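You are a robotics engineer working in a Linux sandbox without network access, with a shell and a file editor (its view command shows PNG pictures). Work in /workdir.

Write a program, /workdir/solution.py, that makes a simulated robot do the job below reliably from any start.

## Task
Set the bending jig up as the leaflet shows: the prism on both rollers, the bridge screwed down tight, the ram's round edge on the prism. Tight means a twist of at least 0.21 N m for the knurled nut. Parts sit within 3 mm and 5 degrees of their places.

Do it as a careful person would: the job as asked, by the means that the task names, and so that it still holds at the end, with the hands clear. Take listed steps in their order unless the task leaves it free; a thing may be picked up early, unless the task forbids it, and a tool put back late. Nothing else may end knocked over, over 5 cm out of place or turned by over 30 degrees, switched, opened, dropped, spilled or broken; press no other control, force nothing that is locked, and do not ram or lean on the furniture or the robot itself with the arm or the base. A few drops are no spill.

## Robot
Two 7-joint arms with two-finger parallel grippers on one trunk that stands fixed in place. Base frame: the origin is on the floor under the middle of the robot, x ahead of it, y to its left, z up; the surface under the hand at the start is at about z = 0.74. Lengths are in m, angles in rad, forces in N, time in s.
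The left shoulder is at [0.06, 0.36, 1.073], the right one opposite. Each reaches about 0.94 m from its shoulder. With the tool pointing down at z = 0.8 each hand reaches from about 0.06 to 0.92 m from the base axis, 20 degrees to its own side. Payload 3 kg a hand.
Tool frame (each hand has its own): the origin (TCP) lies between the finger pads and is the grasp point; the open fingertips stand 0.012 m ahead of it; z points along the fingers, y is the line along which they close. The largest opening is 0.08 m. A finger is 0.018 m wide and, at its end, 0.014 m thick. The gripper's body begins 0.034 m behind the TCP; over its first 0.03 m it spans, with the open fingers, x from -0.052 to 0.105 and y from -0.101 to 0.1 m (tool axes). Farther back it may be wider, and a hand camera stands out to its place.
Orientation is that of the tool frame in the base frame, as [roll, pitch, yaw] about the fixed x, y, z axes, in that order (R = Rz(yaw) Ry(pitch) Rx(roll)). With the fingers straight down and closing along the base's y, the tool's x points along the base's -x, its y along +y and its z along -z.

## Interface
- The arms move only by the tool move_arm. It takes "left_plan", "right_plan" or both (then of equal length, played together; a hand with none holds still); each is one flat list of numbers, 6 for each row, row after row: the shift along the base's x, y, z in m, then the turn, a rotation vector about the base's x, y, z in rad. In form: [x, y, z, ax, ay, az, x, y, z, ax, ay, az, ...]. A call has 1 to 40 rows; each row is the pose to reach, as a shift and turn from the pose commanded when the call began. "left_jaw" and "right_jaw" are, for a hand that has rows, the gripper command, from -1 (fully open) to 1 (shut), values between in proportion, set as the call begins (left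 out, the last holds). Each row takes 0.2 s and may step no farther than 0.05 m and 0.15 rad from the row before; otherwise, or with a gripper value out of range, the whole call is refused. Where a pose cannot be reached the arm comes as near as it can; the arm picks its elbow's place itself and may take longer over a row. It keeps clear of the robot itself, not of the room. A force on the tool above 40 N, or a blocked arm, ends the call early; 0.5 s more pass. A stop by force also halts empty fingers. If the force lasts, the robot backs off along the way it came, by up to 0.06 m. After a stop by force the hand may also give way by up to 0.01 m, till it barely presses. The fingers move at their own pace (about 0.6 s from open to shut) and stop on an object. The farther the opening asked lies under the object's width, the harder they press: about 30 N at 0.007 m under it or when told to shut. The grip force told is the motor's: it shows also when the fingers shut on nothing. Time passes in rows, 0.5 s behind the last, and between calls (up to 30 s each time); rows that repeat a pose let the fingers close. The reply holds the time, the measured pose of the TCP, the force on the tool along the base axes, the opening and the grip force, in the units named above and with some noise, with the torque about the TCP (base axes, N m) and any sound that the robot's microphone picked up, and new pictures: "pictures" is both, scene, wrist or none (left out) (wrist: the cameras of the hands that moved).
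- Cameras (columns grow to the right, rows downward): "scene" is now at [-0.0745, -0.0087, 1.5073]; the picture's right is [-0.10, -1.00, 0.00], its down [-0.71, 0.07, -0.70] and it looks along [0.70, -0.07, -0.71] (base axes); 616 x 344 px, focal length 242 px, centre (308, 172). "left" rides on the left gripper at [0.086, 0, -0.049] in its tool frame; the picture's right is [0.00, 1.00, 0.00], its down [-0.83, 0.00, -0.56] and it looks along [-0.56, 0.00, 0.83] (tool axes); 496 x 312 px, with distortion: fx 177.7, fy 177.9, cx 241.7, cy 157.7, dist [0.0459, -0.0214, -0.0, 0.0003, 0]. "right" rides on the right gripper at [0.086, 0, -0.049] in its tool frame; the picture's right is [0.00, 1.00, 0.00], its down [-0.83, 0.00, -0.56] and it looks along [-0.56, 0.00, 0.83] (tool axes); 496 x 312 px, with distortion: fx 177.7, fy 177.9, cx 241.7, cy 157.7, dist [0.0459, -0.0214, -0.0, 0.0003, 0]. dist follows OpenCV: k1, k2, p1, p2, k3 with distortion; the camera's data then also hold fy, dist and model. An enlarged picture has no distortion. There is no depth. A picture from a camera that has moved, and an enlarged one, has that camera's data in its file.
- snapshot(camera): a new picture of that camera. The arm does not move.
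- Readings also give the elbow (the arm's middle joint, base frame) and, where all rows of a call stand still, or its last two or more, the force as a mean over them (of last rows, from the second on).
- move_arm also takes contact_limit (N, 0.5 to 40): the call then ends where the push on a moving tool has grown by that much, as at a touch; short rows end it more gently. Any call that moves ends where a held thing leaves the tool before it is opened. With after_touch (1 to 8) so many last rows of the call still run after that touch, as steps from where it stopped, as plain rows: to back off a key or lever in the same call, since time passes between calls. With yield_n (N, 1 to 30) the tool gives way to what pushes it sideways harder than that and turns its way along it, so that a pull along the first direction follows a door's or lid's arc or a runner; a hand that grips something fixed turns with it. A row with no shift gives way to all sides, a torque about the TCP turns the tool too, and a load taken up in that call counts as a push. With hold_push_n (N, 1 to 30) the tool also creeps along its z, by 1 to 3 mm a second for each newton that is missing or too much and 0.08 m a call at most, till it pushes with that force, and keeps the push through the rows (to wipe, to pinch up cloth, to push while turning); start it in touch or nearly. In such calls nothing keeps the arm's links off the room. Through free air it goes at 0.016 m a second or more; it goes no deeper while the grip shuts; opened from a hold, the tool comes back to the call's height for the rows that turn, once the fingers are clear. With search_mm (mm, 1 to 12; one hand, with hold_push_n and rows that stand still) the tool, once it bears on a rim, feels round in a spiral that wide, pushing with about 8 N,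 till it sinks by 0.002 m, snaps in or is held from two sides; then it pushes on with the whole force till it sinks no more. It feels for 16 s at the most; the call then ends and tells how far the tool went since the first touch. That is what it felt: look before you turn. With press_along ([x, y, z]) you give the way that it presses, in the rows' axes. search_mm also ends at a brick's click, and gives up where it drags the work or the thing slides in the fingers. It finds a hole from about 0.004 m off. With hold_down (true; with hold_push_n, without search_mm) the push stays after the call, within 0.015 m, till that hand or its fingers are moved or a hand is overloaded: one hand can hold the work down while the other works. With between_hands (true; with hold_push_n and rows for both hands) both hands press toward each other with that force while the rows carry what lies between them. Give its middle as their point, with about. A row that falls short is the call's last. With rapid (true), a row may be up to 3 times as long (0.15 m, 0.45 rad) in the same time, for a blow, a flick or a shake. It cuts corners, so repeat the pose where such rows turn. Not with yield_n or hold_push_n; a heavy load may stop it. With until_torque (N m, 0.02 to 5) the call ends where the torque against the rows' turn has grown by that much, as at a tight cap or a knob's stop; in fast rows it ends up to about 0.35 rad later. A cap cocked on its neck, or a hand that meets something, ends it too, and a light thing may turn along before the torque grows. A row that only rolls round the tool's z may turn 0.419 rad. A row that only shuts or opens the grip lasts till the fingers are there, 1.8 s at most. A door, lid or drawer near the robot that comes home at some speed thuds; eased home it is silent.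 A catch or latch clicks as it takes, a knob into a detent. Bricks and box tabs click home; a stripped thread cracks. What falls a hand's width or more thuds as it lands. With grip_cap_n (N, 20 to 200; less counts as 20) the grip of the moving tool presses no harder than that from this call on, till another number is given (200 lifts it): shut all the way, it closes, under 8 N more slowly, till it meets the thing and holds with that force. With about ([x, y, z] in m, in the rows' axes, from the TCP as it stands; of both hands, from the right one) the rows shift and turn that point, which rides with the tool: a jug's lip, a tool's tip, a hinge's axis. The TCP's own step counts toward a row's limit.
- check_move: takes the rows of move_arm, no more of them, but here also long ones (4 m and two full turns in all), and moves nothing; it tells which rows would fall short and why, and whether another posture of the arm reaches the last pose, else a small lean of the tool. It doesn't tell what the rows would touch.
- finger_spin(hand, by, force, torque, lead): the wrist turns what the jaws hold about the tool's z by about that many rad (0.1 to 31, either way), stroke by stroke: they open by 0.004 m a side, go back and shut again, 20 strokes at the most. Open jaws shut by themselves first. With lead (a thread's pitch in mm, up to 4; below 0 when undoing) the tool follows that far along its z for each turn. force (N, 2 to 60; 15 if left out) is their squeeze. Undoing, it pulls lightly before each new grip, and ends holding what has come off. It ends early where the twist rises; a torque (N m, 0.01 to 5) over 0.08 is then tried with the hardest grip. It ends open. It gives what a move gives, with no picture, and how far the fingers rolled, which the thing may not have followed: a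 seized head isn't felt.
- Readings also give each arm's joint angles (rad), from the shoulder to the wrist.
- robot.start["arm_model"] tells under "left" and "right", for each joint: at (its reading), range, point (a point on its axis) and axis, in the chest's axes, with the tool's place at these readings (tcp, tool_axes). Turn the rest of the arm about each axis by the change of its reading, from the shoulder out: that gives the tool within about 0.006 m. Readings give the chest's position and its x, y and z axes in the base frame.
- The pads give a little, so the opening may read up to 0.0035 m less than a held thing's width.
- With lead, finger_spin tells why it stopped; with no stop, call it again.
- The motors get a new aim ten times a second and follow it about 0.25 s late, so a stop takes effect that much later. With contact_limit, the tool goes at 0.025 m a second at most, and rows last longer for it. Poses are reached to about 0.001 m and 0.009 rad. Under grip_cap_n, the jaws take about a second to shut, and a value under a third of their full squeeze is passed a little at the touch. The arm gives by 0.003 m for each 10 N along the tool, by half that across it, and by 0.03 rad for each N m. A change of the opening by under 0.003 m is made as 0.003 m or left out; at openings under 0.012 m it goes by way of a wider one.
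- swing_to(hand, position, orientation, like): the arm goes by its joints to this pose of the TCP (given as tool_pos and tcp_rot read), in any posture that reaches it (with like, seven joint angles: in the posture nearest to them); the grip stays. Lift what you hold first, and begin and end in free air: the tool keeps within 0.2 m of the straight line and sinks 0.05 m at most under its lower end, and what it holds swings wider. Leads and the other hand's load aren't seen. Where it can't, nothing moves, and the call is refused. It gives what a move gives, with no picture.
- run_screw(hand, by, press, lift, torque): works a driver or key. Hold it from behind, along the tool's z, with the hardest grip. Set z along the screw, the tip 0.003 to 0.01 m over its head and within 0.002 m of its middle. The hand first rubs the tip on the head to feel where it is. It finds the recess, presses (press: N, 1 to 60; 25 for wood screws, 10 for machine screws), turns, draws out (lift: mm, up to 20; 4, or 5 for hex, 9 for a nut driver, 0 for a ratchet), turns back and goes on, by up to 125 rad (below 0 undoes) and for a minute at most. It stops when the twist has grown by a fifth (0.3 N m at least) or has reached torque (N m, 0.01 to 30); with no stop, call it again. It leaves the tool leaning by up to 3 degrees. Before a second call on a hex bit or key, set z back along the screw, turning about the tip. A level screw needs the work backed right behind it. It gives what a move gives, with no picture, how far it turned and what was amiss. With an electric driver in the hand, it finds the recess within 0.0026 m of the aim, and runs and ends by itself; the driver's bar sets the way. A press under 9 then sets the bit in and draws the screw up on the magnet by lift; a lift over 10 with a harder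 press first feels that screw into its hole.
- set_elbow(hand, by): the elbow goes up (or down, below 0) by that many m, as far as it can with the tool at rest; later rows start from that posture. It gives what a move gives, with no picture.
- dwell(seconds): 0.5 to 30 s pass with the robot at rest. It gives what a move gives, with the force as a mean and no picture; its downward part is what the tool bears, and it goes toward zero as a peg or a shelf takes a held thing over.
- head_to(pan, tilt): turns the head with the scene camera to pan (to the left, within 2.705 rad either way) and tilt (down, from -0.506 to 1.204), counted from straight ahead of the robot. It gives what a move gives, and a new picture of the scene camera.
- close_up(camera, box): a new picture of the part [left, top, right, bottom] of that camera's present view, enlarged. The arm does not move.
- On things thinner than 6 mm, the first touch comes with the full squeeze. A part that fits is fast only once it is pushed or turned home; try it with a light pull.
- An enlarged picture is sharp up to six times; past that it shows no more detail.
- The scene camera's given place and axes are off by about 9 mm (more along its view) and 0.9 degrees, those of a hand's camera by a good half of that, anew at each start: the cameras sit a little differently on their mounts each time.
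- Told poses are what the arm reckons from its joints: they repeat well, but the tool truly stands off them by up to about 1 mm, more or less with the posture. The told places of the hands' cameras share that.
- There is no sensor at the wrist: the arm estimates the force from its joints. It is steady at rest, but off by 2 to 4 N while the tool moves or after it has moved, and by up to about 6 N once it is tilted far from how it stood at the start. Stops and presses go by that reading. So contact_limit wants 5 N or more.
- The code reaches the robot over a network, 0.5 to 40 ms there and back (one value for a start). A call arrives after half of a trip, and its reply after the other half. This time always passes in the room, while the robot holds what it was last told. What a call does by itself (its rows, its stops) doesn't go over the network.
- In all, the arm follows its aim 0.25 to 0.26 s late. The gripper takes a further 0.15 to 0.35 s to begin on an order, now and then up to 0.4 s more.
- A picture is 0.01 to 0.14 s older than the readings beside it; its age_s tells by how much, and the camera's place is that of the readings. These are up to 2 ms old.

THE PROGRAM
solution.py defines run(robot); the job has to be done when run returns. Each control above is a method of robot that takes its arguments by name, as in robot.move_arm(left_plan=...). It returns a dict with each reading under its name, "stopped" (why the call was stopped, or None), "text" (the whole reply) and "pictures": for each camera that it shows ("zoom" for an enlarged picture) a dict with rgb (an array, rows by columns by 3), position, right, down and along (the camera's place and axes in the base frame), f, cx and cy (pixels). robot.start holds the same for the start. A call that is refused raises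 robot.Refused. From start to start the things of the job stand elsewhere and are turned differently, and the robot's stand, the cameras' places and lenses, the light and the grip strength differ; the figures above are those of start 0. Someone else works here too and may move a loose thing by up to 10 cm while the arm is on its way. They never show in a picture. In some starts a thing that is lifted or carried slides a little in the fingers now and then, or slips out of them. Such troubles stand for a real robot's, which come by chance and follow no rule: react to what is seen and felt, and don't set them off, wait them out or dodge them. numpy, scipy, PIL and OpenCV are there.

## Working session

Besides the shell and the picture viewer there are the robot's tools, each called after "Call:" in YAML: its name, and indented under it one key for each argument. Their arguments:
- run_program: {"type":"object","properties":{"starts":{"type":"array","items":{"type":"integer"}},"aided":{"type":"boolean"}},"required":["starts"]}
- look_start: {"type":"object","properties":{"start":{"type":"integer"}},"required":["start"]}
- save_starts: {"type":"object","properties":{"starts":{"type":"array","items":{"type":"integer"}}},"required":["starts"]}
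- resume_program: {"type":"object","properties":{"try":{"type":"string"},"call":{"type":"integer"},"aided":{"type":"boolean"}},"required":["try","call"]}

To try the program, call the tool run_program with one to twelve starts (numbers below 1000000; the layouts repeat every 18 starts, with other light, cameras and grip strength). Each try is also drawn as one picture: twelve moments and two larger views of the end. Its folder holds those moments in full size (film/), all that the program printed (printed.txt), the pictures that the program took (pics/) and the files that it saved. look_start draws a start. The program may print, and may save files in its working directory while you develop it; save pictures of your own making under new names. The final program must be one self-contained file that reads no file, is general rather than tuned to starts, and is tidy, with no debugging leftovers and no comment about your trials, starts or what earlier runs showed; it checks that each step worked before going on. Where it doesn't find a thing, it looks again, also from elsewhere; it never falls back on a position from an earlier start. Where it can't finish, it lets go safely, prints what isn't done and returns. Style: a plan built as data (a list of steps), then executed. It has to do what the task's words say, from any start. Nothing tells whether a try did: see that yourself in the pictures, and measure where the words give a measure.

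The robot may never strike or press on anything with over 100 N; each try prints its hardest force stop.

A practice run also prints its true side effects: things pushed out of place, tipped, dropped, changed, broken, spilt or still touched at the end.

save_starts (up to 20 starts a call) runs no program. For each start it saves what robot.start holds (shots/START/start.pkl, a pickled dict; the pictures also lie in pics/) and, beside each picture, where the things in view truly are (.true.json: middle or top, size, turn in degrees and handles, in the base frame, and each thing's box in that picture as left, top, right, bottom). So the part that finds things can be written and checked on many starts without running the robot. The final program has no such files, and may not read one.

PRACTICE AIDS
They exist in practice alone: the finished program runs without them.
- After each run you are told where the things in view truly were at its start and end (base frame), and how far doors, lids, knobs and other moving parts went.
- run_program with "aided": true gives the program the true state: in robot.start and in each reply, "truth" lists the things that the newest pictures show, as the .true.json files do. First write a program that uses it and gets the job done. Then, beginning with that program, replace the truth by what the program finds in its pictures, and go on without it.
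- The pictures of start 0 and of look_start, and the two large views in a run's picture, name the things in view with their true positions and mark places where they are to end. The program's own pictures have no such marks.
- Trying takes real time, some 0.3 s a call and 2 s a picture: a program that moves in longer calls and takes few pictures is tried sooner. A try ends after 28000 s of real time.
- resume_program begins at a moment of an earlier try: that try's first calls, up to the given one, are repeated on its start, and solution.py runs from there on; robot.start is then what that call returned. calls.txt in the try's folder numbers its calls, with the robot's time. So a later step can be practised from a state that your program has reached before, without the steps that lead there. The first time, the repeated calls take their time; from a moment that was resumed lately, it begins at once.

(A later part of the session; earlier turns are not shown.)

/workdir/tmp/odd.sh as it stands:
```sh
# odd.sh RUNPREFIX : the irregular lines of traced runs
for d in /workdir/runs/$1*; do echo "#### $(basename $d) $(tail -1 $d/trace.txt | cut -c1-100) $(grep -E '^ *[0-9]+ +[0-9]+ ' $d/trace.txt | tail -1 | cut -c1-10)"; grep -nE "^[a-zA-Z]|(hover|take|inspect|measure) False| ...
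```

Call:
run_program:
  starts: [5,8,36,38,40,41,42,47,48,49,50,53]
  aided: true

```text
start 5: the program ran to its end; ended at 1101 s after 610 calls; force stops 0; side effects: jig nut1 on the floor; jig nut1 was dropped, not set down; picture: runs/021_start5/film.png
truly, at the start (base frame, m): support roller middle [0.774, 0.224, 0.761], turned -94.0 degrees; support roller middle [0.769, 0.163, 0.761], turned -94.0 degrees; concrete prism middle [0.623, -0.276, 0.76], turned -85.0 degrees; blue bridge middle [0.878, -0.119, 0.749], turned 8.0 degrees; loading ram middle [0.59, -0.121, 0.75], turned -36.0 degrees; knurled nut middle [0.654, 0.012, 0.747], turned 81.0 degrees; knurled nut middle [0.606, 0.184, 0.747], turned 161.0 degrees; bending jig base middle [0.758, -0.01, 0.81], turned -90.0 degrees; wooden holder middle [0.793, -0.3, 0.754], turned -90.0 degrees
truly, at the end (base frame, m): support roller middle [0.758, -0.061, 0.78], turned -90.0 degrees; support roller middle [0.758, 0.039, 0.78], turned -90.0 degrees; concrete prism middle [0.758, -0.011, 0.805], turned -90.0 degrees; blue bridge middle [0.757, -0.01, 0.854], turned -90.0 degrees; loading ram middle [0.589, -0.122, 0.75], turned -35.0 degrees; knurled nut middle [0.806, -0.01, 0.87], turned 51.0 degrees; knurled nut middle [0.236, -0.227, 0.007], turned -169.0 degrees
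lay the right roller in its saddle: the left arm stopped on its way (stopped in row 4 (left hand): the held th
lay the left roller in its saddle: the roller can't be taken where it lies
lay the left roller in its saddle: the roller isn't where it was
set a nut on the far post: the left arm stopped on its way (stopped in row 5 (left hand): the held thing left 
set a nut on the near post: the nut didn't come up (stopped in row 5 (left hand): the held thing left the tool
set a nut on the near post: the nut doesn't go in
set a nut on the near post: no nut is in sight
set a nut on the near post: no nut is in sight
set a nut on the near post: no nut is in sight
Not done: set a nut on the near post; screw the near nut tight; stand the ram on the prism; take the hands cle

start 8: the program ran to its end; ended at 680 s after 436 calls; force stops 0; side effects: none; picture: runs/021_start8/film.png
truly, at the start (base frame, m): support roller middle [0.689, 0.294, 0.761], turned -89.0 degrees; support roller middle [0.69, 0.233, 0.761], turned -89.0 degrees; concrete prism middle [0.599, -0.202, 0.76], turned 32.0 degrees; blue bridge middle [0.781, -0.147, 0.749], turned 57.0 degrees; loading ram middle [0.569, -0.064, 0.75], turned 59.0 degrees; knurled nut middle [0.533, 0.306, 0.747], turned 119.0 degrees; knurled nut middle [0.851, 0.27, 0.747], turned -29.0 degrees; wooden holder middle [0.743, -0.25, 0.754], turned -90.0 degrees; bending jig base middle [0.708, 0.04, 0.81], turned -90.0 degrees
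truly, at the end (base frame, m): support roller middle [0.708, -0.01, 0.78], turned -90.0 degrees; support roller middle [0.708, 0.09, 0.78], turned -90.0 degrees; concrete prism middle [0.707, 0.04, 0.805], turned 90.0 degrees; blue bridge middle [0.708, 0.04, 0.854], turned 90.0 degrees; loading ram middle [0.708, 0.04, 0.863], turned 90.0 degrees; knurled nut middle [0.756, 0.04, 0.87], turned 65.0 degrees; knurled nut middle [0.66, 0.04, 0.87], turned -81.0 degrees
The jig is set up.

start 36: the program ran to its end; ended at 860 s after 550 calls; force stops 0; side effects: none; picture: runs/021_start36/film.png
truly, at the start (base frame, m): support roller middle [0.646, 0.282, 0.761], turned -101.0 degrees; support roller middle [0.635, 0.222, 0.761], turned -101.0 degrees; concrete prism middle [0.63, -0.34, 0.76], turned 69.0 degrees; blue bridge middle [0.751, -0.205, 0.749], turned 106.0 degrees; loading ram middle [0.535, -0.081, 0.75], turned -71.0 degrees; knurled nut middle [0.53, 0.081, 0.747], turned -88.0 degrees; knurled nut middle [0.815, 0.137, 0.747], turned 62.0 degrees; parts board middle [0.675, 0.245, 0.75], turned -101.0 degrees
truly, at the end (base frame, m): support roller middle [0.759, -0.06, 0.78], turned -90.0 degrees; support roller middle [0.759, 0.04, 0.78], turned -90.0 degrees; concrete prism middle [0.759, -0.01, 0.805], turned 90.0 degrees; blue bridge middle [0.758, -0.01, 0.854], turned 90.0 degrees; loading ram middle [0.759, -0.009, 0.863], turned 90.0 degrees; knurled nut middle [0.807, -0.01, 0.87], turned -112.0 degrees; knurled nut middle [0.711, -0.01, 0.87], turned 9.0 degrees
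set the bridge on the posts: the bridge didn't come up (stopped in row 5 (right hand): the held thing left the
The jig is set up.

start 38: the program ran to its end; ended at 665 s after 440 calls; force stops 0; side effects: none; picture: runs/021_start38/film.png
truly, at the start (base frame, m): support roller middle [0.586, 0.299, 0.761], turned -105.0 degrees; support roller middle [0.57, 0.239, 0.761], turned -105.0 degrees; concrete prism middle [0.431, -0.095, 0.76], turned 49.0 degrees; blue bridge middle [0.567, -0.286, 0.749], turned -65.0 degrees; loading ram middle [0.722, -0.158, 0.75], turned -151.0 degrees; knurled nut middle [0.652, 0.328, 0.752], turned 175.0 degrees; knurled nut middle [0.639, -0.097, 0.747], turned 94.0 degrees; parts board middle [0.612, 0.26, 0.75], turned -105.0 degrees; wooden holder middle [0.693, -0.25, 0.754], turned -90.0 degrees; leaflet middle [0.853, 0.144, 0.873], turned -91.0 degrees; bending jig base middle [0.658, 0.04, 0.81], turned -90.0 degrees
truly, at the end (base frame, m): support roller middle [0.658, -0.01, 0.78], turned -90.0 degrees; support roller middle [0.658, 0.09, 0.78], turned -90.0 degrees; concrete prism middle [0.657, 0.039, 0.805], turned 90.0 degrees; blue bridge middle [0.658, 0.04, 0.854], turned -90.0 degrees; loading ram middle [0.658, 0.04, 0.863], turned 89.0 degrees; knurled nut middle [0.61, 0.04, 0.87], turned -56.0 degrees; knurled nut middle [0.706, 0.04, 0.87], turned 68.0 degrees; parts board middle [0.611, 0.26, 0.75], turned -105.0 degrees
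The jig is set up.

start 40: the program ran to its end; ended at 755 s after 413 calls; force stops 0; side effects: none; picture: runs/021_start40/film.png
truly, at the start (base frame, m): support roller middle [0.532, 0.209, 0.761], turned -113.0 degrees; support roller middle [0.508, 0.152, 0.761], turned -113.0 degrees; concrete prism middle [0.475, -0.028, 0.76], turned -47.0 degrees; blue bridge middle [0.595, -0.322, 0.749], turned -158.0 degrees; loading ram middle [0.793, -0.027, 0.75], turned 101.0 degrees; knurled nut middle [0.712, 0.206, 0.747], turned -151.0 degrees; knurled nut middle [0.772, 0.101, 0.747], turned -149.0 degrees; bending jig base middle [0.658, -0.06, 0.81], turned -90.0 degrees; parts board middle [0.552, 0.167, 0.75], turned -113.0 degrees; wooden holder middle [0.693, -0.35, 0.754], turned -90.0 degrees; leaflet middle [0.961, -0.087, 0.873], turned -89.0 degrees
truly, at the end (base frame, m): support roller middle [0.658, -0.011, 0.78], turned -90.0 degrees; concrete prism middle [0.656, -0.06, 0.805], turned -90.0 degrees; blue bridge middle [0.657, -0.06, 0.854], turned -91.0 degrees; loading ram middle [0.657, -0.06, 0.863], turned -91.0 degrees; knurled nut middle [0.705, -0.061, 0.87], turned 173.0 degrees; knurled nut middle [0.609, -0.06, 0.87], turned 173.0 degrees; wooden holder middle [0.693, -0.35, 0.754], turned -90.0 degrees
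stand the ram on the prism: the right arm stopped on its way (stopped in row 6 (right hand): the held thing le
The jig is set up.

start 41: the program ran to its end; ended at 324 s after 165 calls; force stops 0; side effects: none; picture: runs/021_start41/film.png
truly, at the start (base frame, m): support roller middle [0.774, 0.224, 0.761], turned -94.0 degrees; support roller middle [0.769, 0.163, 0.761], turned -94.0 degrees; concrete prism middle [0.623, -0.276, 0.76], turned -85.0 degrees; blue bridge middle [0.878, -0.119, 0.749], turned 8.0 degrees; loading ram middle [0.59, -0.121, 0.75], turned -36.0 degrees; knurled nut middle [0.654, 0.012, 0.747], turned 81.0 degrees; knurled nut middle [0.606, 0.184, 0.747], turned 161.0 degrees; wooden holder middle [0.793, -0.3, 0.754], turned -90.0 degrees; parts board middle [0.807, 0.191, 0.75], turned -94.0 degrees; bending jig base middle [0.758, -0.01, 0.81], turned -90.0 degrees
truly, at the end (base frame, m): support roller middle [0.758, -0.06, 0.78], turned -90.0 degrees; support roller middle [0.758, 0.04, 0.78], turned -90.0 degrees; concrete prism middle [0.758, -0.01, 0.805], turned -90.0 degrees; blue bridge middle [0.915, -0.07, 0.749], turned 1.0 degrees; loading ram middle [0.59, -0.121, 0.75], turned -36.0 degrees; knurled nut middle [0.654, 0.012, 0.747], turned 81.0 degrees; knurled nut middle [0.606, 0.184, 0.747], turned 161.0 degrees
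set the bridge on the posts: the bridge can't be taken where it lies
set the bridge on the posts: the bridge can't be taken where it lies
set the bridge on the posts: the bridge can't be taken where it lies
set the bridge on the posts: the bridge can't be taken where it lies
set the bridge on the posts: the bridge can't be taken where it lies
Not done: set the bridge on the posts; set a nut on the far post; screw the far nut tight; set a nut on the ne

start 42: the program ran to its end; ended at 739 s after 429 calls; force stops 0; side effects: none; picture: runs/021_start42/film.png
truly, at the start (base frame, m): support roller middle [0.725, 0.157, 0.761], turned -87.0 degrees; support roller middle [0.728, 0.095, 0.761], turned -87.0 degrees; concrete prism middle [0.623, -0.101, 0.76], turned -78.0 degrees; blue bridge middle [0.548, -0.275, 0.749], turned -138.0 degrees; loading ram middle [0.812, -0.296, 0.75], turned 126.0 degrees; knurled nut middle [0.845, 0.143, 0.75], turned -76.0 degrees; knurled nut middle [0.632, 0.077, 0.747], turned 93.0 degrees; parts board middle [0.761, 0.128, 0.75], turned -87.0 degrees; bending jig base middle [0.758, -0.11, 0.81], turned -90.0 degrees
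truly, at the end (base frame, m): support roller middle [0.758, -0.161, 0.78], turned -90.0 degrees; concrete prism middle [0.758, -0.109, 0.805], turned -91.0 degrees; blue bridge middle [0.758, -0.11, 0.854], turned -90.0 degrees; loading ram middle [0.758, -0.11, 0.863], turned 90.0 degrees; knurled nut middle [0.71, -0.11, 0.87], turned -127.0 degrees; knurled nut middle [0.806, -0.11, 0.87], turned 71.0 degrees
lay the prism on the rollers: the prism didn't come up (stopped in row 4 (right hand): the held thing left the
set a nut on the far post: the right arm stopped on its way (stopped in row 6 (right hand): the held thing lef
set a nut on the far post: the nut didn't come up (stopped in row 5 (right hand): the held thing left the tool
The jig is set up.

start 47: the program ran to its end; ended at 644 s after 401 calls; force stops 0; side effects: none; picture: runs/021_start47/film.png
truly, at the start (base frame, m): support roller middle [0.689, 0.335, 0.761], turned -104.0 degrees; support roller middle [0.674, 0.275, 0.761], turned -104.0 degrees; concrete prism middle [0.792, 0.023, 0.76], turned 111.0 degrees; blue bridge middle [0.716, -0.121, 0.749], turned -76.0 degrees; loading ram middle [0.597, -0.335, 0.75], turned -39.0 degrees; knurled nut middle [0.537, 0.05, 0.747], turned 152.0 degrees; knurled nut middle [0.544, 0.228, 0.747], turned 129.0 degrees; parts board middle [0.715, 0.296, 0.75], turned -104.0 degrees; wooden holder middle [0.693, -0.25, 0.754], turned -90.0 degrees; bending jig base middle [0.658, 0.04, 0.81], turned -90.0 degrees
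truly, at the end (base frame, m): support roller middle [0.657, -0.01, 0.78], turned -90.0 degrees; support roller middle [0.658, 0.09, 0.78], turned -90.0 degrees; concrete prism middle [0.658, 0.04, 0.805], turned 90.0 degrees; blue bridge middle [0.658, 0.04, 0.854], turned -90.0 degrees; loading ram middle [0.658, 0.041, 0.863], turned 89.0 degrees; knurled nut middle [0.61, 0.04, 0.87], turned 118.0 degrees; knurled nut middle [0.706, 0.04, 0.87], turned 84.0 degrees
The jig is set up.

start 48: the program ran to its end; ended at 451 s after 241 calls; force stops 0; side effects: none; picture: runs/021_start48/film.png
truly, at the start (base frame, m): support roller middle [0.581, 0.282, 0.761], turned -100.0 degrees; support roller middle [0.57, 0.221, 0.761], turned -100.0 degrees; concrete prism middle [0.532, -0.251, 0.76], turned 116.0 degrees; blue bridge middle [0.694, -0.14, 0.749], turned -122.0 degrees; loading ram middle [0.93, -0.233, 0.75], turned 86.0 degrees; knurled nut middle [0.671, 0.407, 0.747], turned 116.0 degrees; knurled nut middle [0.666, 0.316, 0.749], turned 47.0 degrees; parts board middle [0.61, 0.246, 0.75], turned -100.0 degrees; bending jig base middle [0.708, 0.04, 0.81], turned -90.0 degrees; wooden holder middle [0.743, -0.25, 0.754], turned -90.0 degrees
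truly, at the end (base frame, m): concrete prism middle [0.708, 0.041, 0.805], turned -90.0 degrees; blue bridge middle [0.679, -0.162, 0.756], turned 143.0 degrees; loading ram middle [0.825, -0.344, 0.75], turned 86.0 degrees; knurled nut middle [0.671, 0.407, 0.747], turned 116.0 degrees; knurled nut middle [0.666, 0.316, 0.749], turned 47.0 degrees; parts board middle [0.61, 0.246, 0.75], turned -100.0 degrees
lay the right roller in its saddle: the roller didn't come up (stopped in row 5 (left hand): the held thing le
set the bridge on the posts: the bridge didn't come up (stopped in row 7 (right hand): the held thing left the
set the bridge on the posts: the bridge isn't where it was
set the bridge on the posts: the bridge isn't where it was
set the bridge on the posts: no bridge is in sight
set the bridge on the posts: no bridge is in sight
Not done: set the bridge on the posts; set a nut on the far post; screw the far nut tight; set a nut on the ne

start 49: the program ran to its end; ended at 668 s after 413 calls; force stops 0; side effects: none; picture: runs/021_start49/film.png
truly, at the start (base frame, m): support roller middle [0.639, 0.202, 0.761], turned -111.0 degrees; support roller middle [0.618, 0.144, 0.761], turned -111.0 degrees; concrete prism middle [0.418, -0.047, 0.76], turned 154.0 degrees; blue bridge middle [0.737, -0.137, 0.749], turned -160.0 degrees; loading ram middle [0.453, -0.319, 0.75], turned -176.0 degrees; knurled nut middle [0.521, 0.054, 0.747], turned 125.0 degrees; knurled nut middle [0.688, 0.019, 0.747], turned -96.0 degrees; parts board middle [0.661, 0.161, 0.75], turned -111.0 degrees; bending jig base middle [0.608, -0.11, 0.81], turned -90.0 degrees; wooden holder middle [0.643, -0.4, 0.754], turned -90.0 degrees
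truly, at the end (base frame, m): support roller middle [0.607, -0.161, 0.78], turned -90.0 degrees; support roller middle [0.608, -0.06, 0.78], turned -90.0 degrees; concrete prism middle [0.607, -0.11, 0.805], turned -90.0 degrees; blue bridge middle [0.608, -0.11, 0.854], turned -90.0 degrees; loading ram middle [0.607, -0.111, 0.863], turned -90.0 degrees; knurled nut middle [0.56, -0.11, 0.87], turned 88.0 degrees; knurled nut middle [0.656, -0.111, 0.87], turned -102.0 degrees; wooden holder middle [0.643, -0.4, 0.754], turned -90.0 degrees
The jig is set up.

start 50: the program ran to its end; ended at 363 s after 193 calls; force stops 0; side effects: none; picture: runs/021_start50/film.png
truly, at the start (base frame, m): support roller middle [0.731, 0.316, 0.761], turned -98.0 degrees; support roller middle [0.722, 0.255, 0.761], turned -98.0 degrees; concrete prism middle [0.506, -0.096, 0.76], turned 123.0 degrees; blue bridge middle [0.864, -0.193, 0.749], turned -3.0 degrees; loading ram middle [0.639, -0.319, 0.75], turned -131.0 degrees; knurled nut middle [0.831, 0.114, 0.747], turned 177.0 degrees; knurled nut middle [0.604, 0.397, 0.747], turned -58.0 degrees; wooden holder middle [0.743, -0.25, 0.754], turned -90.0 degrees; parts board middle [0.761, 0.281, 0.75], turned -98.0 degrees; bending jig base middle [0.708, 0.04, 0.81], turned -90.0 degrees
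truly, at the end (base frame, m): support roller middle [0.708, -0.01, 0.78], turned -90.0 degrees; support roller middle [0.708, 0.09, 0.78], turned -90.0 degrees; concrete prism middle [0.708, 0.04, 0.805], turned 90.0 degrees; blue bridge middle [0.48, -0.238, 0.756], turned -83.0 degrees; loading ram middle [0.639, -0.319, 0.75], turned -131.0 degrees; knurled nut middle [0.831, 0.114, 0.747], turned 177.0 degrees; knurled nut middle [0.604, 0.397, 0.747], turned -58.0 degrees
set the bridge on the posts: the right arm stopped on its way (stopped in row 7 (right hand): the held thing l
set the bridge on the posts: the right arm stopped on its way (stopped in row 4 (right hand): the held thing l
set the bridge on the posts: the bridge isn't where it was
set the bridge on the posts: the bridge doesn't show well
set the bridge on the posts: the bridge isn't where it was
Not done: set the bridge on the posts; set a nut on the far post; screw the far nut tight; set a nut on the ne

start 53: the program ran to its end; ended at 655 s after 359 calls; force stops 0; side effects: none; picture: runs/021_start53/film.png
truly, at the start (base frame, m): support roller middle [0.577, 0.252, 0.761], turned -91.0 degrees; support roller middle [0.576, 0.191, 0.761], turned -91.0 degrees; concrete prism middle [0.436, 0.056, 0.76], turned 107.0 degrees; blue bridge middle [0.407, -0.238, 0.749], turned 50.0 degrees; loading ram middle [0.509, -0.366, 0.75], turned -119.0 degrees; knurled nut middle [0.695, 0.28, 0.751], turned -84.0 degrees; knurled nut middle [0.433, 0.202, 0.747], turned 128.0 degrees; parts board middle [0.612, 0.221, 0.75], turned -91.0 degrees; bending jig base middle [0.608, -0.01, 0.81], turned -90.0 degrees; wooden holder middle [0.643, -0.3, 0.754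], turned -90.0 degrees; leaflet middle [0.852, -0.054, 0.873], turned -105.0 degrees
truly, at the end (base frame, m): concrete prism middle [0.608, -0.01, 0.805], turned 90.0 degrees; blue bridge middle [0.608, -0.01, 0.854], turned 90.0 degrees; loading ram middle [0.509, -0.366, 0.75], turned -119.0 degrees; knurled nut middle [0.208, -0.252, 0.754], turned 70.0 degrees; knurled nut middle [0.656, -0.01, 0.87], turned 105.0 degrees; wooden holder middle [0.643, -0.3, 0.754], turned -90.0 degrees; parts board middle [0.612, 0.222, 0.75], turned -91.0 degrees
set a nut on the near post: the left arm has no clear way
set a nut on the near post: the jig doesn't show where it stood
set a nut on the near post: no nut is in sight
set a nut on the near post: no nut is in sight
set a nut on the near post: no nut is in sight
Not done: set a nut on the near post; screw the near nut tight; stand the ram on the prism; take the hands cle
```

```bash
cd /workdir; sh tmp/odd.sh 021 170 | grep -v "roller \[" | grep -v "hover True" | cut -c1-175 | head -150
```

```text
#### 021_start36 The jig is set up.  548  850 
103: 123  198  move False {} rows 8 at [751.8, -203.6, 794.4] yaw 16 lean 0 short 31.7 mm 0.01 F [-1.3  1.1 -0.9] T [-0.15 -0.24  0.1 ] q [-0.01  0.88  0.28  1.5  -0.31  
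104:set the bridge on the posts: the bridge didn't come up (stopped in row 5 (right hand): the held thing left the tool; the commanded pose is now the measured one)
113:      nut [815.5, 138.7, 747.5] yaw 0 tilt 0 err [0.5, 1.7, 0.5] tilt 0 (cpu 11)
114: 132  209 recover done (cpu 14)
118: 135  229 hover False 
#### 021_start38 The jig is set up.  438  656 
63:  64  117 insert [657.9, -10.8, 788.0] yaw -0 lean 4 F [-1.  -1.9  0.6] (cpu 8)
184: 273  412 hover False 
219: 318  475 insert [615.5, 45.7, 885.1] yaw 44 lean 62 F [-1.  -3.4 -3.2] (cpu 9)
#### 021_start40 The jig is set up.  411  746 
30:  24   48 choose_grip NONE 
35:  30   76 choose_grip NONE 
36:  30   76 choose_grip NONE 
44:  37   91  move False {} rows 8 at [763.1, -70.0, 830.3] yaw 45 lean 1 short 9.5 mm 0.01 F [-0.7  1.8 -0.4] T [-0.21 -0.13  0.18] q [ 0.2   1.01  0.3   1.16 -0.29  1.0
47:  39   91 choose_grip NONE 
48:  39   91 choose_grip NONE 
56:  46  111  move False {} rows 7 at [764.4, -257.0, 831.8] yaw 15 lean 1 short 7.7 mm 0.02 F [-0.4  1.3 -0.3] T [-0.14 -0.12  0.09] q [ 0.    0.81  0.18  1.49 -0.18  0.
81:  79  159 take False gap 29.7 
86:  86  168 take False gap 29.7 
236:   [380 t=685] HEARD thud
237: 380  685   move False {} rows 24 at [764.5, -221.8, 990.1] yaw -78 lean 5 short 196.9 mm 1.42 F [-0.9  0.1  0. ] T [-0.02 -0.23  0.21] q [-0.11  0.65  0.39  1.38 -0.
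238:stand the ram on the prism: the right arm stopped on its way (stopped in row 6 (right hand): the held thing left the tool; the commanded pose is now the measured one)
#### 021_start41 Not done: set the bridge on the posts; set a nut on the far post; screw the far nut tight; set a nut  163  317 
25:  24   49 choose_grip NONE 
30:  30   76 choose_grip NONE 
31:  30   76 choose_grip NONE 
38:  38   88 choose_grip NONE 
39:  38   88 choose_grip NONE 
40:  38   88 choose_slide NONE 
95: 109  190 choose_grip NONE 
96: 109  190 choose_grip NONE 
97: 109  190 choose_slide NONE 
98:set the bridge on the posts: the bridge can't be taken where it lies
107:      nut [654.0, 11.3, 747.5] yaw 0 tilt 0 err [-0.0, -0.7, 0.5] tilt 0 (cpu 12)
108: 117  200 recover done (cpu 15)
110: 117  200 choose_grip NONE 
115: 123  223 choose_grip NONE 
116: 123  223 choose_grip NONE 
117: 123  223 choose_slide NONE 
118:set the bridge on the posts: the bridge can't be taken where it lies
127:      nut [653.9, 11.2, 747.5] yaw 0 tilt 0 err [-0.1, -0.8, 0.5] tilt 0 (cpu 11)
128: 131  232 recover done (cpu 14)
130: 131  232 choose_grip NONE 
135: 137  254 choose_grip NONE 
136: 137  254 choose_grip NONE 
137: 137  254 choose_slide NONE 
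138:set the bridge on the posts: the bridge can't be taken where it lies
147:      nut [654.0, 11.2, 747.5] yaw 0 tilt 0 err [-0.0, -0.8, 0.5] tilt 0 (cpu 13)
148: 144  262 recover done (cpu 16)
150: 144  262 choose_grip NONE 
155: 150  287 choose_grip NONE 
156: 150  287 choose_grip NONE 
157: 150  287 choose_slide NONE 
158:set the bridge on the posts: the bridge can't be taken where it lies
167:      nut [654.4, 11.2, 747.5] yaw 0 tilt 0 err [0.4, -0.8, 0.5] tilt 0 (cpu 12)
168: 157  294 recover done (cpu 15)
170: 157  294 choose_grip NONE 
175: 163  317 choose_grip NONE 
176: 163  317 choose_grip NONE 
177: 163  317 choose_slide NONE 
178:set the bridge on the posts: the bridge can't be taken where it lies
179:Not done: set the bridge on the posts; set a nut on the far post; screw the far nut tight; set a nut on the near post; screw the near nut tight; stand the ram on the 
#### 021_start42 The jig is set up.  427  730 
77:  87  162  move False {} rows 7 at [616.7, -71.0, 806.9] yaw 102 lean 0 short 31.2 mm 0.00 F [ 1.   0.6 -0.6] T [-0.13  0.04 -0.22] q [ 0.3   0.63  0.18  1.91 -0.18  0
78:lay the prism on the rollers: the prism didn't come up (stopped in row 4 (right hand): the held thing left the tool; the commanded pose is now the measured one)
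88:      nut [835.3, 142.8, 760.3] yaw -15 tilt 43 err [-9.7, -0.2, 10.3] tilt 38 (cpu 11)
89:  96  174 recover done (cpu 14)
134:   [155 t=274] HEARD thud
135: 155  274   move False {} rows 11 at [696.0, 7.5, 912.4] yaw 25 lean 0 short 160.4 mm 0.17 F [1.9 0.4 1.2] T [-0.17  0.32 -0.02] q [ 0.47  0.75  0.08  1.36 -0.06  1.0
136:set a nut on the far post: the right arm stopped on its way (stopped in row 6 (right hand): the held thing left the tool; the commanded pose is now the measured one)
144:      nut [835.3, 143.0, 760.3] yaw -14 tilt 43 err [-9.7, -0.0, 10.3] tilt 38 (cpu 11)
145: 164  282 recover done (cpu 15)
152: 173  318  move False {} rows 7 at [485.8, 104.7, 801.1] yaw 45 lean 0 short 23.9 mm 0.01 F [ 1.9  1.  -0.7] T [-0.14  0.2  -0.23] q [ 0.63  0.66  0.2   1.89 -0.2   0
153:set a nut on the far post: the nut didn't come up (stopped in row 5 (right hand): the held thing left the tool; the commanded pose is now the measured one)
161:      nut [835.2, 143.0, 760.3] yaw -13 tilt 43 err [-9.8, 0.0, 10.3] tilt 38 (cpu 10)
162: 181  329 recover done (cpu 13)
212: 297  524 hover False 
#### 021_start47 The jig is set up.  400  636 
24:  24   46 choose_grip NONE 
29:  30   73 choose_grip NONE 
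30:  30   73 choose_grip left [791.1, 24.4, 768.4] yaw -68 lean 10 > [458.7, -80.3, 767.9] yaw -45 lean 9 op 60 {'rough': True} 
#### 021_start48 Not done: set the bridge on the posts; set a nut on the far post; screw the far nut tight; set a nut  240  447 
30:  24   50 choose_grip NONE 
35:  30   78 choose_grip NONE 
36:  30   78 choose_grip NONE 
44:  37   98  move False {} rows 7 at [806.6, -352.7, 833.7] yaw 30 lean 35 short 7.7 mm 0.01 F [ 1.3 -0.6  2.3] T [-0.08  0.21  0.04] q [-0.5   0.89  0.55  1.74 -0.09  0
54:  49  115  move False {} rows 7 at [579.9, 282.6, 814.9] yaw -10 lean 1 short 24.3 mm 0.01 F [-1.   0.  -2.4] T [ 0.12 -0.14 -0.11] q [ 0.38  0.41 -0.21  2.29  0.2   0
55:lay the right roller in its saddle: the roller didn't come up (stopped in row 5 (left hand): the held thing left the tool; the commanded pose is now the measured one)
68:  60  125 recover done (cpu 15)
131: 145  262  move False {} rows 8 at [695.5, -140.9, 814.4] yaw -32 lean 0 short 11.8 mm 0.01 F [ 1.4 -1.2  0. ] T [ 0.11  0.12 -0.05] q [-2.02 -1.07  2.16  1.64  1.02 
132:set the bridge on the posts: the bridge didn't come up (stopped in row 7 (right hand): the held thing left the tool; the commanded pose is now the measured one)
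141:      bridge [690.0, -161.8, 749.0] yaw 60 tilt 0 err [11.0, 0.2, -7.0] tilt 90 (cpu 13)
142: 155  274 recover done (cpu 16)
145:set the bridge on the posts: the bridge isn't where it was
154:      bridge [684.0, -156.9, 749.0] yaw 54 tilt 0 err [5.0, 5.1, -7.0] tilt 90 (cpu 13)
155: 181  341 recover done (cpu 16)
158:set the bridge on the posts: the bridge isn't where it was
166:      nut [670.1, 403.0, 747.5] yaw 0 tilt 0 err [-0.9, -4.0, 0.5] tilt 0 (cpu 14)
167: 212  398 recover done (cpu 17)
169:set the bridge on the posts: no bridge is in sight
177:      nut [670.1, 403.0, 747.5] yaw 0 tilt 0 err [-0.9, -4.0, 0.5] tilt 0 (cpu 14)
178: 240  447 recover done (cpu 17)
180:set the bridge on the posts: no bridge is in sight
181:Not done: set the bridge on the posts; set a nut on the far post; screw the far nut tight; set a nut on the near post; screw the near nut tight; stand the ram on the 
#### 021_start49 The jig is set up.  411  659 
25:  24   48 choose_grip NONE 
30:  30   75 choose_grip NONE 
31:  30   75 choose_grip NONE 
39:  37   98  move False {} rows 8 at [748.8, -349.2, 833.4] yaw 15 lean 0 short 8.7 mm 0.00 F [-0.3 -0.5 -2.2] T [ 0.14 -0.22 -0.04] q [-0.18  0.74  0.23  1.62 -0.21  0.
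42:  39   98 choose_grip NONE 
43:  39   98 choose_grip right [734.9, -303.8, 760.2] yaw -71 lean 10 > [414.9, 148.0, 759.9] yaw 60 lean 9 op 52 {'rough': True} 
62:  58  139 hover False 
83:  84  174 hover False 
#### 021_start5 Not done: set a nut on the near post; screw the near nut tight; stand the ram on the prism; take the  609 1096 
25:  24   48 choose_grip NONE 
30:  30   76 choose_grip NONE 
31:  30   76 choose_grip NONE 
39:  37   92  move False {} rows 7 at [861.7, -248.7, 831.8] yaw 15 lean 20 short 10.6 mm 0.00 F [ 0.2  0.2 -1.4] T [0.07 0.18 0.16] q [-0.03  1.    0.22  1.28 -0.23  0.5
42:  39   92 choose_grip NONE 
43:  39   92 choose_grip right [851.6, -216.1, 760.0] yaw 98 lean 8 > [467.6, -238.5, 759.9] yaw 15 lean 8 op 52 {'rough': True} 
67:  66  140   move False {} rows 13 at [766.9, 104.5, 890.0] yaw -2 lean 6 short 180.8 mm 0.13 F [-0.3  1.   0.6] T [ 0.08 -0.01 -0.25] q [ 0.48  0.79 -0.18  1.39  0.2  
68:lay the right roller in its saddle: the left arm stopped on its way (stopped in row 4 (left hand): the held thing left the tool; the commanded pose is now the measured
81:  77  148 recover done (cpu 15)
85:  80  170 hover False 
104: 103  198 choose_grip NONE 
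109: 110  212 choose_grip NONE 
110: 110  212 choose_grip NONE 
111: 110  212 choose_slide NONE 
112:lay the left roller in its saddle: the roller can't be taken where it lies
124: 120  222 recover done (cpu 16)
126: 120  222 choose_grip NONE 
128:lay the left roller in its saddle: the roller isn't where it was
140: 136  269 recover done (cpu 18)
144: 139  275 hover False 
149: 146  284 take False gap 29.9 
152: 149  285 hover False 
155: 152  288 hover False 
158: 155  290 hover False 
163: 162  299 take False gap 29.9 
166: 165  301 hover False 
224: 244  421  measure False [0.0] nut [606.7, 184.6, 747.5] yaw 0 tilt 0 err [55.7, 41.6, 0.5] tilt 0 
225: 245  423 take False gap 47.6 
228: 248  425 hover False 
236:   [259 t=451] HEARD thud
237: 259  451   move False {} rows 12 at [592.5, 118.6, 913.2] yaw -17 lean 10 short 251.1 mm 0.21 F [1.9 0.7 2.2] T [ 0.05  0.3  -0.17] q [ 0.67  0.28 -0.24  2.21  0.1  
238:set a nut on the far post: the left arm stopped on its way (stopped in row 5 (left hand): the held thing left the tool; the commanded pose is now the measured one)
246:      nut [653.9, 13.4, 747.5] yaw 0 tilt 0 err [-0.1, 1.4, 0.5] tilt 0 (cpu 12)
247: 267  457 recover done (cpu 15)
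313: 442  750 choose_grip NONE 
```

```bash
cd /workdir; sed -n '236,252p;308,400p' runs/021_start5/trace.txt | grep -v "^      [a-z]" | cut -c1-190; echo; grep -n "near post" runs/021_start53/trace.txt | head -3; tail -95 runs/021_start53/trace.txt | grep -v "^      [hbr]" | cut -c1-190 | head -60
```

```text
   [259 t=451] HEARD thud
 259  451   move False {} rows 12 at [592.5, 118.6, 913.2] yaw -17 lean 10 short 251.1 mm 0.21 F [1.9 0.7 2.2] T [ 0.05  0.3  -0.17] q [ 0.67  0.28 -0.24  2.21  0.1   0.49  0.07] 
set a nut on the far post: the left arm stopped on its way (stopped in row 5 (left hand): the held thing left the tool; the commanded pose is now the measured one)
 259  451 recover > 
 263  457  check_jig [0.85, 1.0, 0.5, 0.98, 0.97] jig [757.9, -10.5, 810.0] yaw -90 tilt 0 err [-0.1, -0.5, 0.0] tilt 0 
 267  457  survey 
 267  457 recover done (cpu 15)
 267  457 ===== set a nut on the far post
 267  457 choose_grip right [652.9, 12.8, 756.9] yaw 30 lean 10 > [804.9, -11.1, 887.4] yaw 30 lean 10 op 48 {} 
 270  478  measure True [1.0] nut [654.3, 12.2, 747.5] yaw 0 tilt 0 err [0.3, 0.2, 0.5] tilt 0 
 270  478 hover True 
 273  490  measure True [1.0, 0.96] nut [653.9, 12.1, 747.9] yaw -0 tilt 0 err [-0.1, 0.1, 0.9] tilt 0 
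 439  747 stroke turn 1.2 met 0.0 grip 38.0 
 442  750  measure_jig [0.95, 1.0] d [0.3, -0.1, 0.3, -0.0, 0.0, -0.1] err [-0.3, -0.5, 0.3] tilt 0 tool [803.6, -11.2, 918.5] yaw 22 lean 20 
 442  750  misfit 0.5 mm 0.8 deg [0.2 0.3 0.3] sup [0.94, 1.0] 
 442  750 inspect True 
 442  750 ===== set a nut on the near post
 442  750 choose_grip NONE 
 442  750 study > 
 446  759  measure True [0.82] nut [519.6, 86.8, 747.5] yaw -180 tilt 180 err [1.6, -1.2, 0.5] tilt 180 
 449  768  measure True [0.66, 0.74] nut [518.9, 87.9, 749.1] yaw -180 tilt 179 err [0.9, -0.1, 2.1] tilt 180 
 449  768 study done (cpu 13)
 449  768 choose_grip NONE 
 449  768 choose_grip left [520.8, 84.6, 756.2] yaw -60 lean 49 > [502.9, 83.0, 760.6] yaw -30 lean 27 op 48 {'rough': True} 
 452  782  measure True [0.71] nut [518.0, 86.8, 748.8] yaw 180 tilt 179 err [0.0, -1.2, 1.8] tilt 180 
 452  782 hover True 
 455  794  measure True [0.6] nut [518.1, 87.8, 747.8] yaw -180 tilt 179 err [0.1, -0.2, 0.8] tilt 180 
   [458 t=797] STOP stopped in row 5 (left hand): the held thing left the tool; the commanded pose is now the 
 458  797  move False {} rows 8 at [519.8, 83.5, 791.0] yaw -60 lean 49 short 34.9 mm 0.01 F [0.8 2.4 0.7] T [ 0.05 -0.05 -0.32] q [ 0.84  0.88 -0.23  1.54 -0.15  1.53 -0.35] 
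set a nut on the near post: the nut didn't come up (stopped in row 5 (left hand): the held thing left the tool; the commanded pose is now the measured one)
 458  797 recover > 
 462  809  check_jig [0.85, 1.0, 0.5, 1.0, 0.98, 0.92] jig [757.7, -10.5, 810.0] yaw -90 tilt 0 err [-0.3, -0.5, 0.0] tilt 0 
 465  809  survey 
 465  809 recover done (cpu 12)
 465  809 ===== set a nut on the near post
 465  809 choose_grip left [514.9, 85.3, 758.8] yaw -164 lean 0 > [709.7, -5.5, 880.5] yaw 90 lean 90 op 48 {} (cpu 13)
 468  841  measure True [1.0] nut [511.5, 83.0, 753.9] yaw -162 tilt 90 err [0.5, 1.0, -0.1] tilt 90 
 468  841 hover True 
 471  851  measure True [0.46, 0.87] nut [512.3, 83.8, 753.9] yaw -163 tilt 91 err [1.3, 1.8, -0.1] tilt 90 
 475  856  measure_load [0.99] [-12.4, -0.1, 6.3, 126.4, -0.1, 128.0] err [-0.8, 1.5, -1.3] tilt 90 
 475  856 take True gap 26.9 
 479  866   measure_load [1.0] [-12.8, -0.1, 6.7, 126.8, -0.2, 127.6] err [2.0, 5.5, -4.8] tilt 2 
 479  866   measure_jig [0.79, 0.68] d [-0.0, -3.5, 0.0, -0.0, -0.0, -0.1] err [-0.5, -0.6, 0.0] tilt 0 tool [711.0, -4.0, 908.4] yaw 106 lean 91 
 481  868   measure_load [1.0] [-12.7, -0.1, 7.4, 126.6, -0.2, 127.8] err [1.4, 5.1, -4.7] tilt 1 
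 481  868   measure_jig [0.94, 0.77] d [-0.0, -3.3, -0.0, -0.0, -0.0, -0.1] err [-0.3, -0.6, -0.0] tilt 0 tool [707.2, -4.7, 897.4] yaw 106 lean 90 
 482  870  aim [707.6, -3.9, 883.1] yaw 105 lean 91 
   [484 t=873] STOP stopped in row 9 (left hand): the force on the tool changed by as much as was asked; the c
 484  873  move False {'contact_limit': 8.0} rows 10 at [708.1, -4.2, 888.3] yaw 105 lean 91 short 8.9 mm 0.00 F [2.8 1.9 1.2] T [ 0.28  0.07 -0.69] q [ 0.74  0.91 -0.52  1.73  2.34  1.5   0
 488  876   measure_load [1.0] [-12.9, -0.1, 7.5, 126.7, -0.2, 127.6] err [1.6, 5.0, -5.1] tilt 1 
 488  876   measure_jig [0.68, 0.63] d [-0.0, -3.6, -0.0, -0.0, 0.0, -0.1] err [-0.6, -0.6, -0.0] tilt 0 tool [707.5, -3.7, 909.2] yaw 105 lean 91 
 490  878   measure_load [1.0] [-12.7, -0.1, 7.4, 126.6, -0.2, 127.7] err [1.7, 5.4, -5.1] tilt 1 
 490  878   measure_jig [1.0, 0.71] d [-0.0, -3.3, -0.0, -0.0, -0.0, -0.1] err [-0.2, -0.6, -0.0] tilt 0 tool [707.5, -3.4, 897.2] yaw 106 lean 90 
 491  879  aim [707.6, -3.8, 883.2] yaw 105 lean 90 
   [493 t=882] STOP stopped in row 9 (left hand): the force on the tool changed by as much as was asked; the c
 493  882  move False {'contact_limit': 8.0} rows 10 at [708.1, -4.6, 888.1] yaw 105 lean 91 short 8.3 mm 0.00 F [1.8 0.4 1.7] T [ 0.22  0.11 -0.48] q [ 0.73  0.9  -0.49  1.73  2.33  1.48  0
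 497  885   measure_load [1.0] [-12.8, -0.1, 7.4, 126.6, -0.2, 127.8] err [2.1, 4.9, -4.4] tilt 1 
 497  885   measure_jig [0.68, 0.68] d [-0.1, -3.4, -0.0, -0.0, -0.0, -0.1] err [-0.4, -0.5, -0.0] tilt 0 tool [708.0, -3.9, 909.8] yaw 105 lean 91 
 499  887   measure_load [1.0] [-12.7, -0.1, 7.4, 126.5, -0.2, 127.8] err [2.1, 5.3, -4.8] tilt 1 
 499  887   measure_jig [0.97, 0.71] d [-0.0, -3.2, -0.0, -0.0, -0.0, -0.1] err [-0.2, -0.6, -0.0] tilt 0 tool [706.9, -3.5, 897.4] yaw 106 lean 91 
 500  888  aim [707.7, -3.9, 883.1] yaw 105 lean 91 
   [502 t=892] STOP stopped in row 9 (left hand): the force on the tool changed by as much as was asked; the c
 502  892  move False {'contact_limit': 8.0} rows 10 at [707.1, -4.0, 888.5] yaw 105 lean 90 short 9.5 mm 0.00 F [3.8 1.6 0.4] T [ 0.06  0.15 -0.62] q [ 0.71  0.89 -0.48  1.73  2.31  1.47  0
 506  894   measure_load [1.0] [-12.8, -0.1, 7.5, 126.7, -0.2, 127.7] err [2.1, 5.2, -4.7] tilt 2 
 506  894   measure_jig [0.77, 0.7] d [-0.0, -3.4, -0.0, -0.0, -0.0, -0.1] err [-0.4, -0.6, -0.0] tilt 0 tool [707.9, -3.5, 908.5] yaw 105 lean 91 
 508  896   measure_load [1.0] [-12.7, -0.1, 7.4, 126.5, -0.2, 127.8] err [1.6, 4.8, -4.0] tilt 1 
 508  896   measure_jig [0.91, 0.71] d [-0.0, -3.3, -0.0, -0.0, -0.0, -0.1] err [-0.3, -0.6, -0.0] tilt 0 tool [707.4, -4.0, 898.1] yaw 106 lean 91 
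 509  898  aim [707.6, -3.9, 883.1] yaw 105 lean 91 
   [511 t=901] STOP stopped in row 9 (left hand): the force on the tool changed by as much as was asked; the c
 511  901  move False {'contact_limit': 8.0} rows 10 at [707.4, -3.2, 888.4] yaw 105 lean 91 short 9.2 mm 0.01 F [3.7 0.2 0.7] T [ 0.24  0.13 -0.64] q [ 0.69  0.88 -0.45  1.73  2.31  1.47  0
 515  904   measure_load [1.0] [-12.8, -0.1, 7.5, 126.6, -0.2, 127.7] err [1.3, 5.0, -4.0] tilt 1 
 515  904   measure_jig [0.69, 0.71] d [-1.0, -2.0, -0.1, -0.0, -0.0, -0.1] err [1.0, 0.4, -0.1] tilt 0 tool [707.1, -3.7, 909.2] yaw 106 lean 91 
 517  906   measure_load [1.0] [-12.8, -0.1, 7.4, 126.5, -0.3, 127.8] err [1.2, 4.9, -4.7] tilt 2 
 517  906   measure_jig [1.0, 0.77] d [-0.1, -3.6, -0.0, -0.0, -0.0, -0.1] err [-0.5, -0.5, -0.0] tilt 0 tool [709.0, -2.9, 897.5] yaw 105 lean 90 
 519  907   measure_load [1.0] [-12.8, -0.1, 7.4, 126.5, -0.2, 127.8] err [1.6, 4.9, -4.0] tilt 1 
 519  907   measure_jig [0.94, 0.77] d [-0.1, -3.3, -0.0, -0.0, -0.0, -0.1] err [-0.3, -0.5, -0.0] tilt 0 tool [707.5, -3.9, 897.1] yaw 106 lean 91 
 520  909  aim [707.6, -3.8, 883.2] yaw 105 lean 91 
   [522 t=912] STOP stopped in row 9 (left hand): the force on the tool changed by as much as was asked; the c
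 522  912  move False {'contact_limit': 8.0} rows 10 at [707.4, -4.3, 888.4] yaw 105 lean 90 short 8.7 mm 0.00 F [3.6 1.2 0.8] T [ 0.12  0.02 -0.77] q [ 0.68  0.88 -0.44  1.73  2.29  1.45  0
set a nut on the near post: the nut doesn't go in
 523  914 recover > 
 524  915  set_down > 
   [525 t=919] STOP stopped in row 15 (left hand): the force on the tool changed by as much as was asked; the 
 525  919  move False {'contact_limit': 8.0} rows 50 at [707.9, -3.6, 888.5] yaw 105 lean 90 short 148.5 mm 0.00 F [ 3.8 -0.2  0.4] T [ 0.06  0.14 -0.69] q [ 0.66  0.87 -0.42  1.73  2.28  1.
   [526 t=920] HEARD thud
   [528 t=923] HEARD thud
 531  930  check_jig [0.85, 1.0, 1.0, 1.0, 0.96, 0.92] jig [757.7, -10.5, 810.0] yaw -90 tilt 0 err [-0.3, -0.5, 0.0] tilt 0 
 555  981  survey 
 555  981 recover done (cpu 26)
 555  981 ===== set a nut on the near post
set a nut on the near post: no nut is in sight
 555  981 recover > 
 557  986  check_jig [0.81, 1.0, 1.0, 1.0, 0.8, 0.92] jig [757.7, -10.5, 810.0] yaw -90 tilt 0 err [-0.3, -0.5, 0.0] tilt 0 
 572 1018   relax [ 0.988 -0.138 -0.251  2.482 -0.038  0.789  0.771] 
 583 1041  survey 
 583 1041 recover done (cpu 26)

148: 232  359 ===== set a nut on the near post
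159:set a nut on the near post: the left arm has no clear way
171: 259  426 ===== set a nut on the near post
 146  240  move False {'contact_limit': 8.0} rows 10 at [657.0, -10.1, 886.1] yaw -30 lean 0 short 4.5 mm 0.00 F [ 0.3 -1.2  1.6] T [ 0.21 -0.09  0.12] q [ 0.36  0.69  0.24  1.57 -0.19  0.9 
 146  240 insert [657.0, -10.1, 886.1] yaw -30 lean 0 F [ 0.3 -1.2  1.6] 
 151  244  measure_jig [0.89, 1.0] d [-0.2, -0.2, -0.0, -0.0, 0.0, -0.1] err [0.8, -0.3, -0.0] tilt 0 tool [656.7, -10.4, 936.4] yaw -30 lean 0 
 151  244  misfit 0.8 mm 1.1 deg [ 0.4 -0.   0.7] sup [0.93, 0.98] 
 151  244 inspect True 
 151  244 ===== screw the far nut tight
 151  244 choose_stance left [-30.   0.] 
 154  248 measure_jig [0.91, 0.0] d [-0.0, 0.4, 0.2, -0.0, 0.0, 0.0] err [1.2, -0.2, 0.2] tilt 0 tool [657.0, -10.1, 913.6] yaw -30 lean 0 
 158  254 follow_nut [0.98] h 7.8 d [0.7 1.7] 
 163  263 stroke turn 5.0 met None grip 34.2 
 165  266 follow_nut [0.97] h 6.9 d [0.5 1.7] 
 170  273 stroke turn 5.0 met None grip 33.5 
 172  276 follow_nut [0.97] h 5.3 d [0.5 2.1] 
 177  283 stroke turn 5.0 met None grip 33.9 
 179  286 follow_nut [0.97] h 4.9 d [0.7 2.1] 
 184  293 stroke turn 5.0 met None grip 34.2 
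 186  297 follow_nut [0.95] h 3.8 d [0.6 1.8] 
 191  305 stroke turn 5.0 met None grip 34.6 
 193  308 follow_nut [0.95] h 3.0 d [1.  2.1] 
 198  315 stroke turn 5.0 met None grip 33.5 
 200  318 follow_nut [0.97] h 2.0 d [0.6 1.9] 
 205  325 stroke turn 5.0 met None grip 34.0 
 207  329 follow_nut [0.93] h 0.5 d [0.9 2.1] 
 213  338 stroke turn 4.3 met 3.1 grip 33.9 
 215  341 follow_nut [0.95] h 0.2 d [0.3 1.8] 
 221  348 stroke turn 1.4 met 0.1 grip 34.4 
 223  349 follow_nut [0.96] h -0.1 d [0.9 2.1] 
 229  357 stroke turn 1.4 met 0.1 grip 33.6 
 232  359  measure_jig [0.8, 1.0] d [-0.3, 0.5, 0.6, -0.0, 0.0, 0.0] err [1.3, 0.1, 0.6] tilt 0 tool [657.7, -7.6, 919.2] yaw -7 lean 0 
 232  359  misfit 0.3 mm 1.4 deg [ 0.2 -0.   0.3] sup [0.97, 0.97] 
 232  359 inspect True 
 232  359 ===== set a nut on the near post
 232  359 choose_grip left [687.7, 277.9, 768.5] yaw -11 lean 15 > [558.5, -7.0, 884.0] yaw -45 lean 55 op 48 {} 
 235  365  measure True [0.99] nut [696.3, 280.2, 751.7] yaw -0 tilt 44 err [1.3, 0.2, 0.7] tilt 43 
 235  365 hover False 
 235  365 choose_grip left [696.4, 282.0, 762.2] yaw -11 lean 16 > [556.1, -4.7, 885.7] yaw -45 lean 55 op 48 {} 
 238  375  measure True [0.99, 0.99] nut [696.0, 280.3, 751.6] yaw 0 tilt 46 err [1.0, 0.3, 0.6] tilt 43 
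 238  375 hover True 
 241  386  measure True [0.99, 1.0, 0.99] nut [696.4, 280.1, 751.5] yaw 1 tilt 44 err [1.4, 0.1, 0.5] tilt 43 
 245  390  measure_load [1.0] [7.8, 0.0, 15.1, -16.5, -125.0, 8.3] err [1.4, 0.2, -0.1] tilt 45 
 245  390 take True gap 26.9 
 247  397   relax [ 0.028  0.332  0.068  1.97   0.253  0.689 -0.274] 
set a nut on the near post: the left arm has no clear way
 247  397 recover > 
 248  400  set_down > 
   [250 t=413] STOP stopped in row 20 (left hand): the force on the tool changed by as much as was asked; the 
 250  413  move False {'contact_limit': 8.0} rows 63 at [697.1, 280.5, 762.5] yaw -10 lean 14 short 22.5 mm 0.00 F [ 0.7 -1.4  1.2] T [0.09 0.   0.14] q [-0.    0.73  0.12  1.93  0.31  0.34 
 256  426  check_jig [0.75, 1.0, 1.0, 0.48, 0.76, 0.75] jig [598.0, -9.6, 810.0] yaw -90 tilt 0 err [-10.0, 0.4, 0.0] tilt 0 
 259  426  survey 
      nut [697.5, 280.1, 751.8] yaw -0 tilt 45 err [2.5, 1.1, 0.8] tilt 44 
 259  426 recover done (cpu 9)
 259  426 ===== set a nut on the near post
 259  426 choose_grip left [697.8, 281.9, 762.2] yaw -11 lean 15 > [544.8, -4.4, 885.7] yaw -45 lean 55 op 48 {} 
 262  445  measure True [0.99] nut [695.7, 279.0, 751.6] yaw 0 tilt 46 err [0.7, -0.0, 0.6] tilt 44 
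 262  445 hover True 
 265  455  measure True [0.99, 0.97] nut [696.1, 278.9, 751.7] yaw -0 tilt 45 err [1.1, -0.1, 0.7] tilt 44 
 269  460  measure_load [1.0] [7.2, 0.3, 14.6, -16.0, -125.4, 9.4] err [2.1, -0.2, 0.0] tilt 45 
 269  460 take True gap 26.9 
 272  465   measure_load [1.0] [6.8, 0.3, 14.8, -16.0, -125.5, 9.4] err [1.0, -0.6, 0.4] tilt 0 
set a nut on the near post: the jig doesn't show where it stood
```

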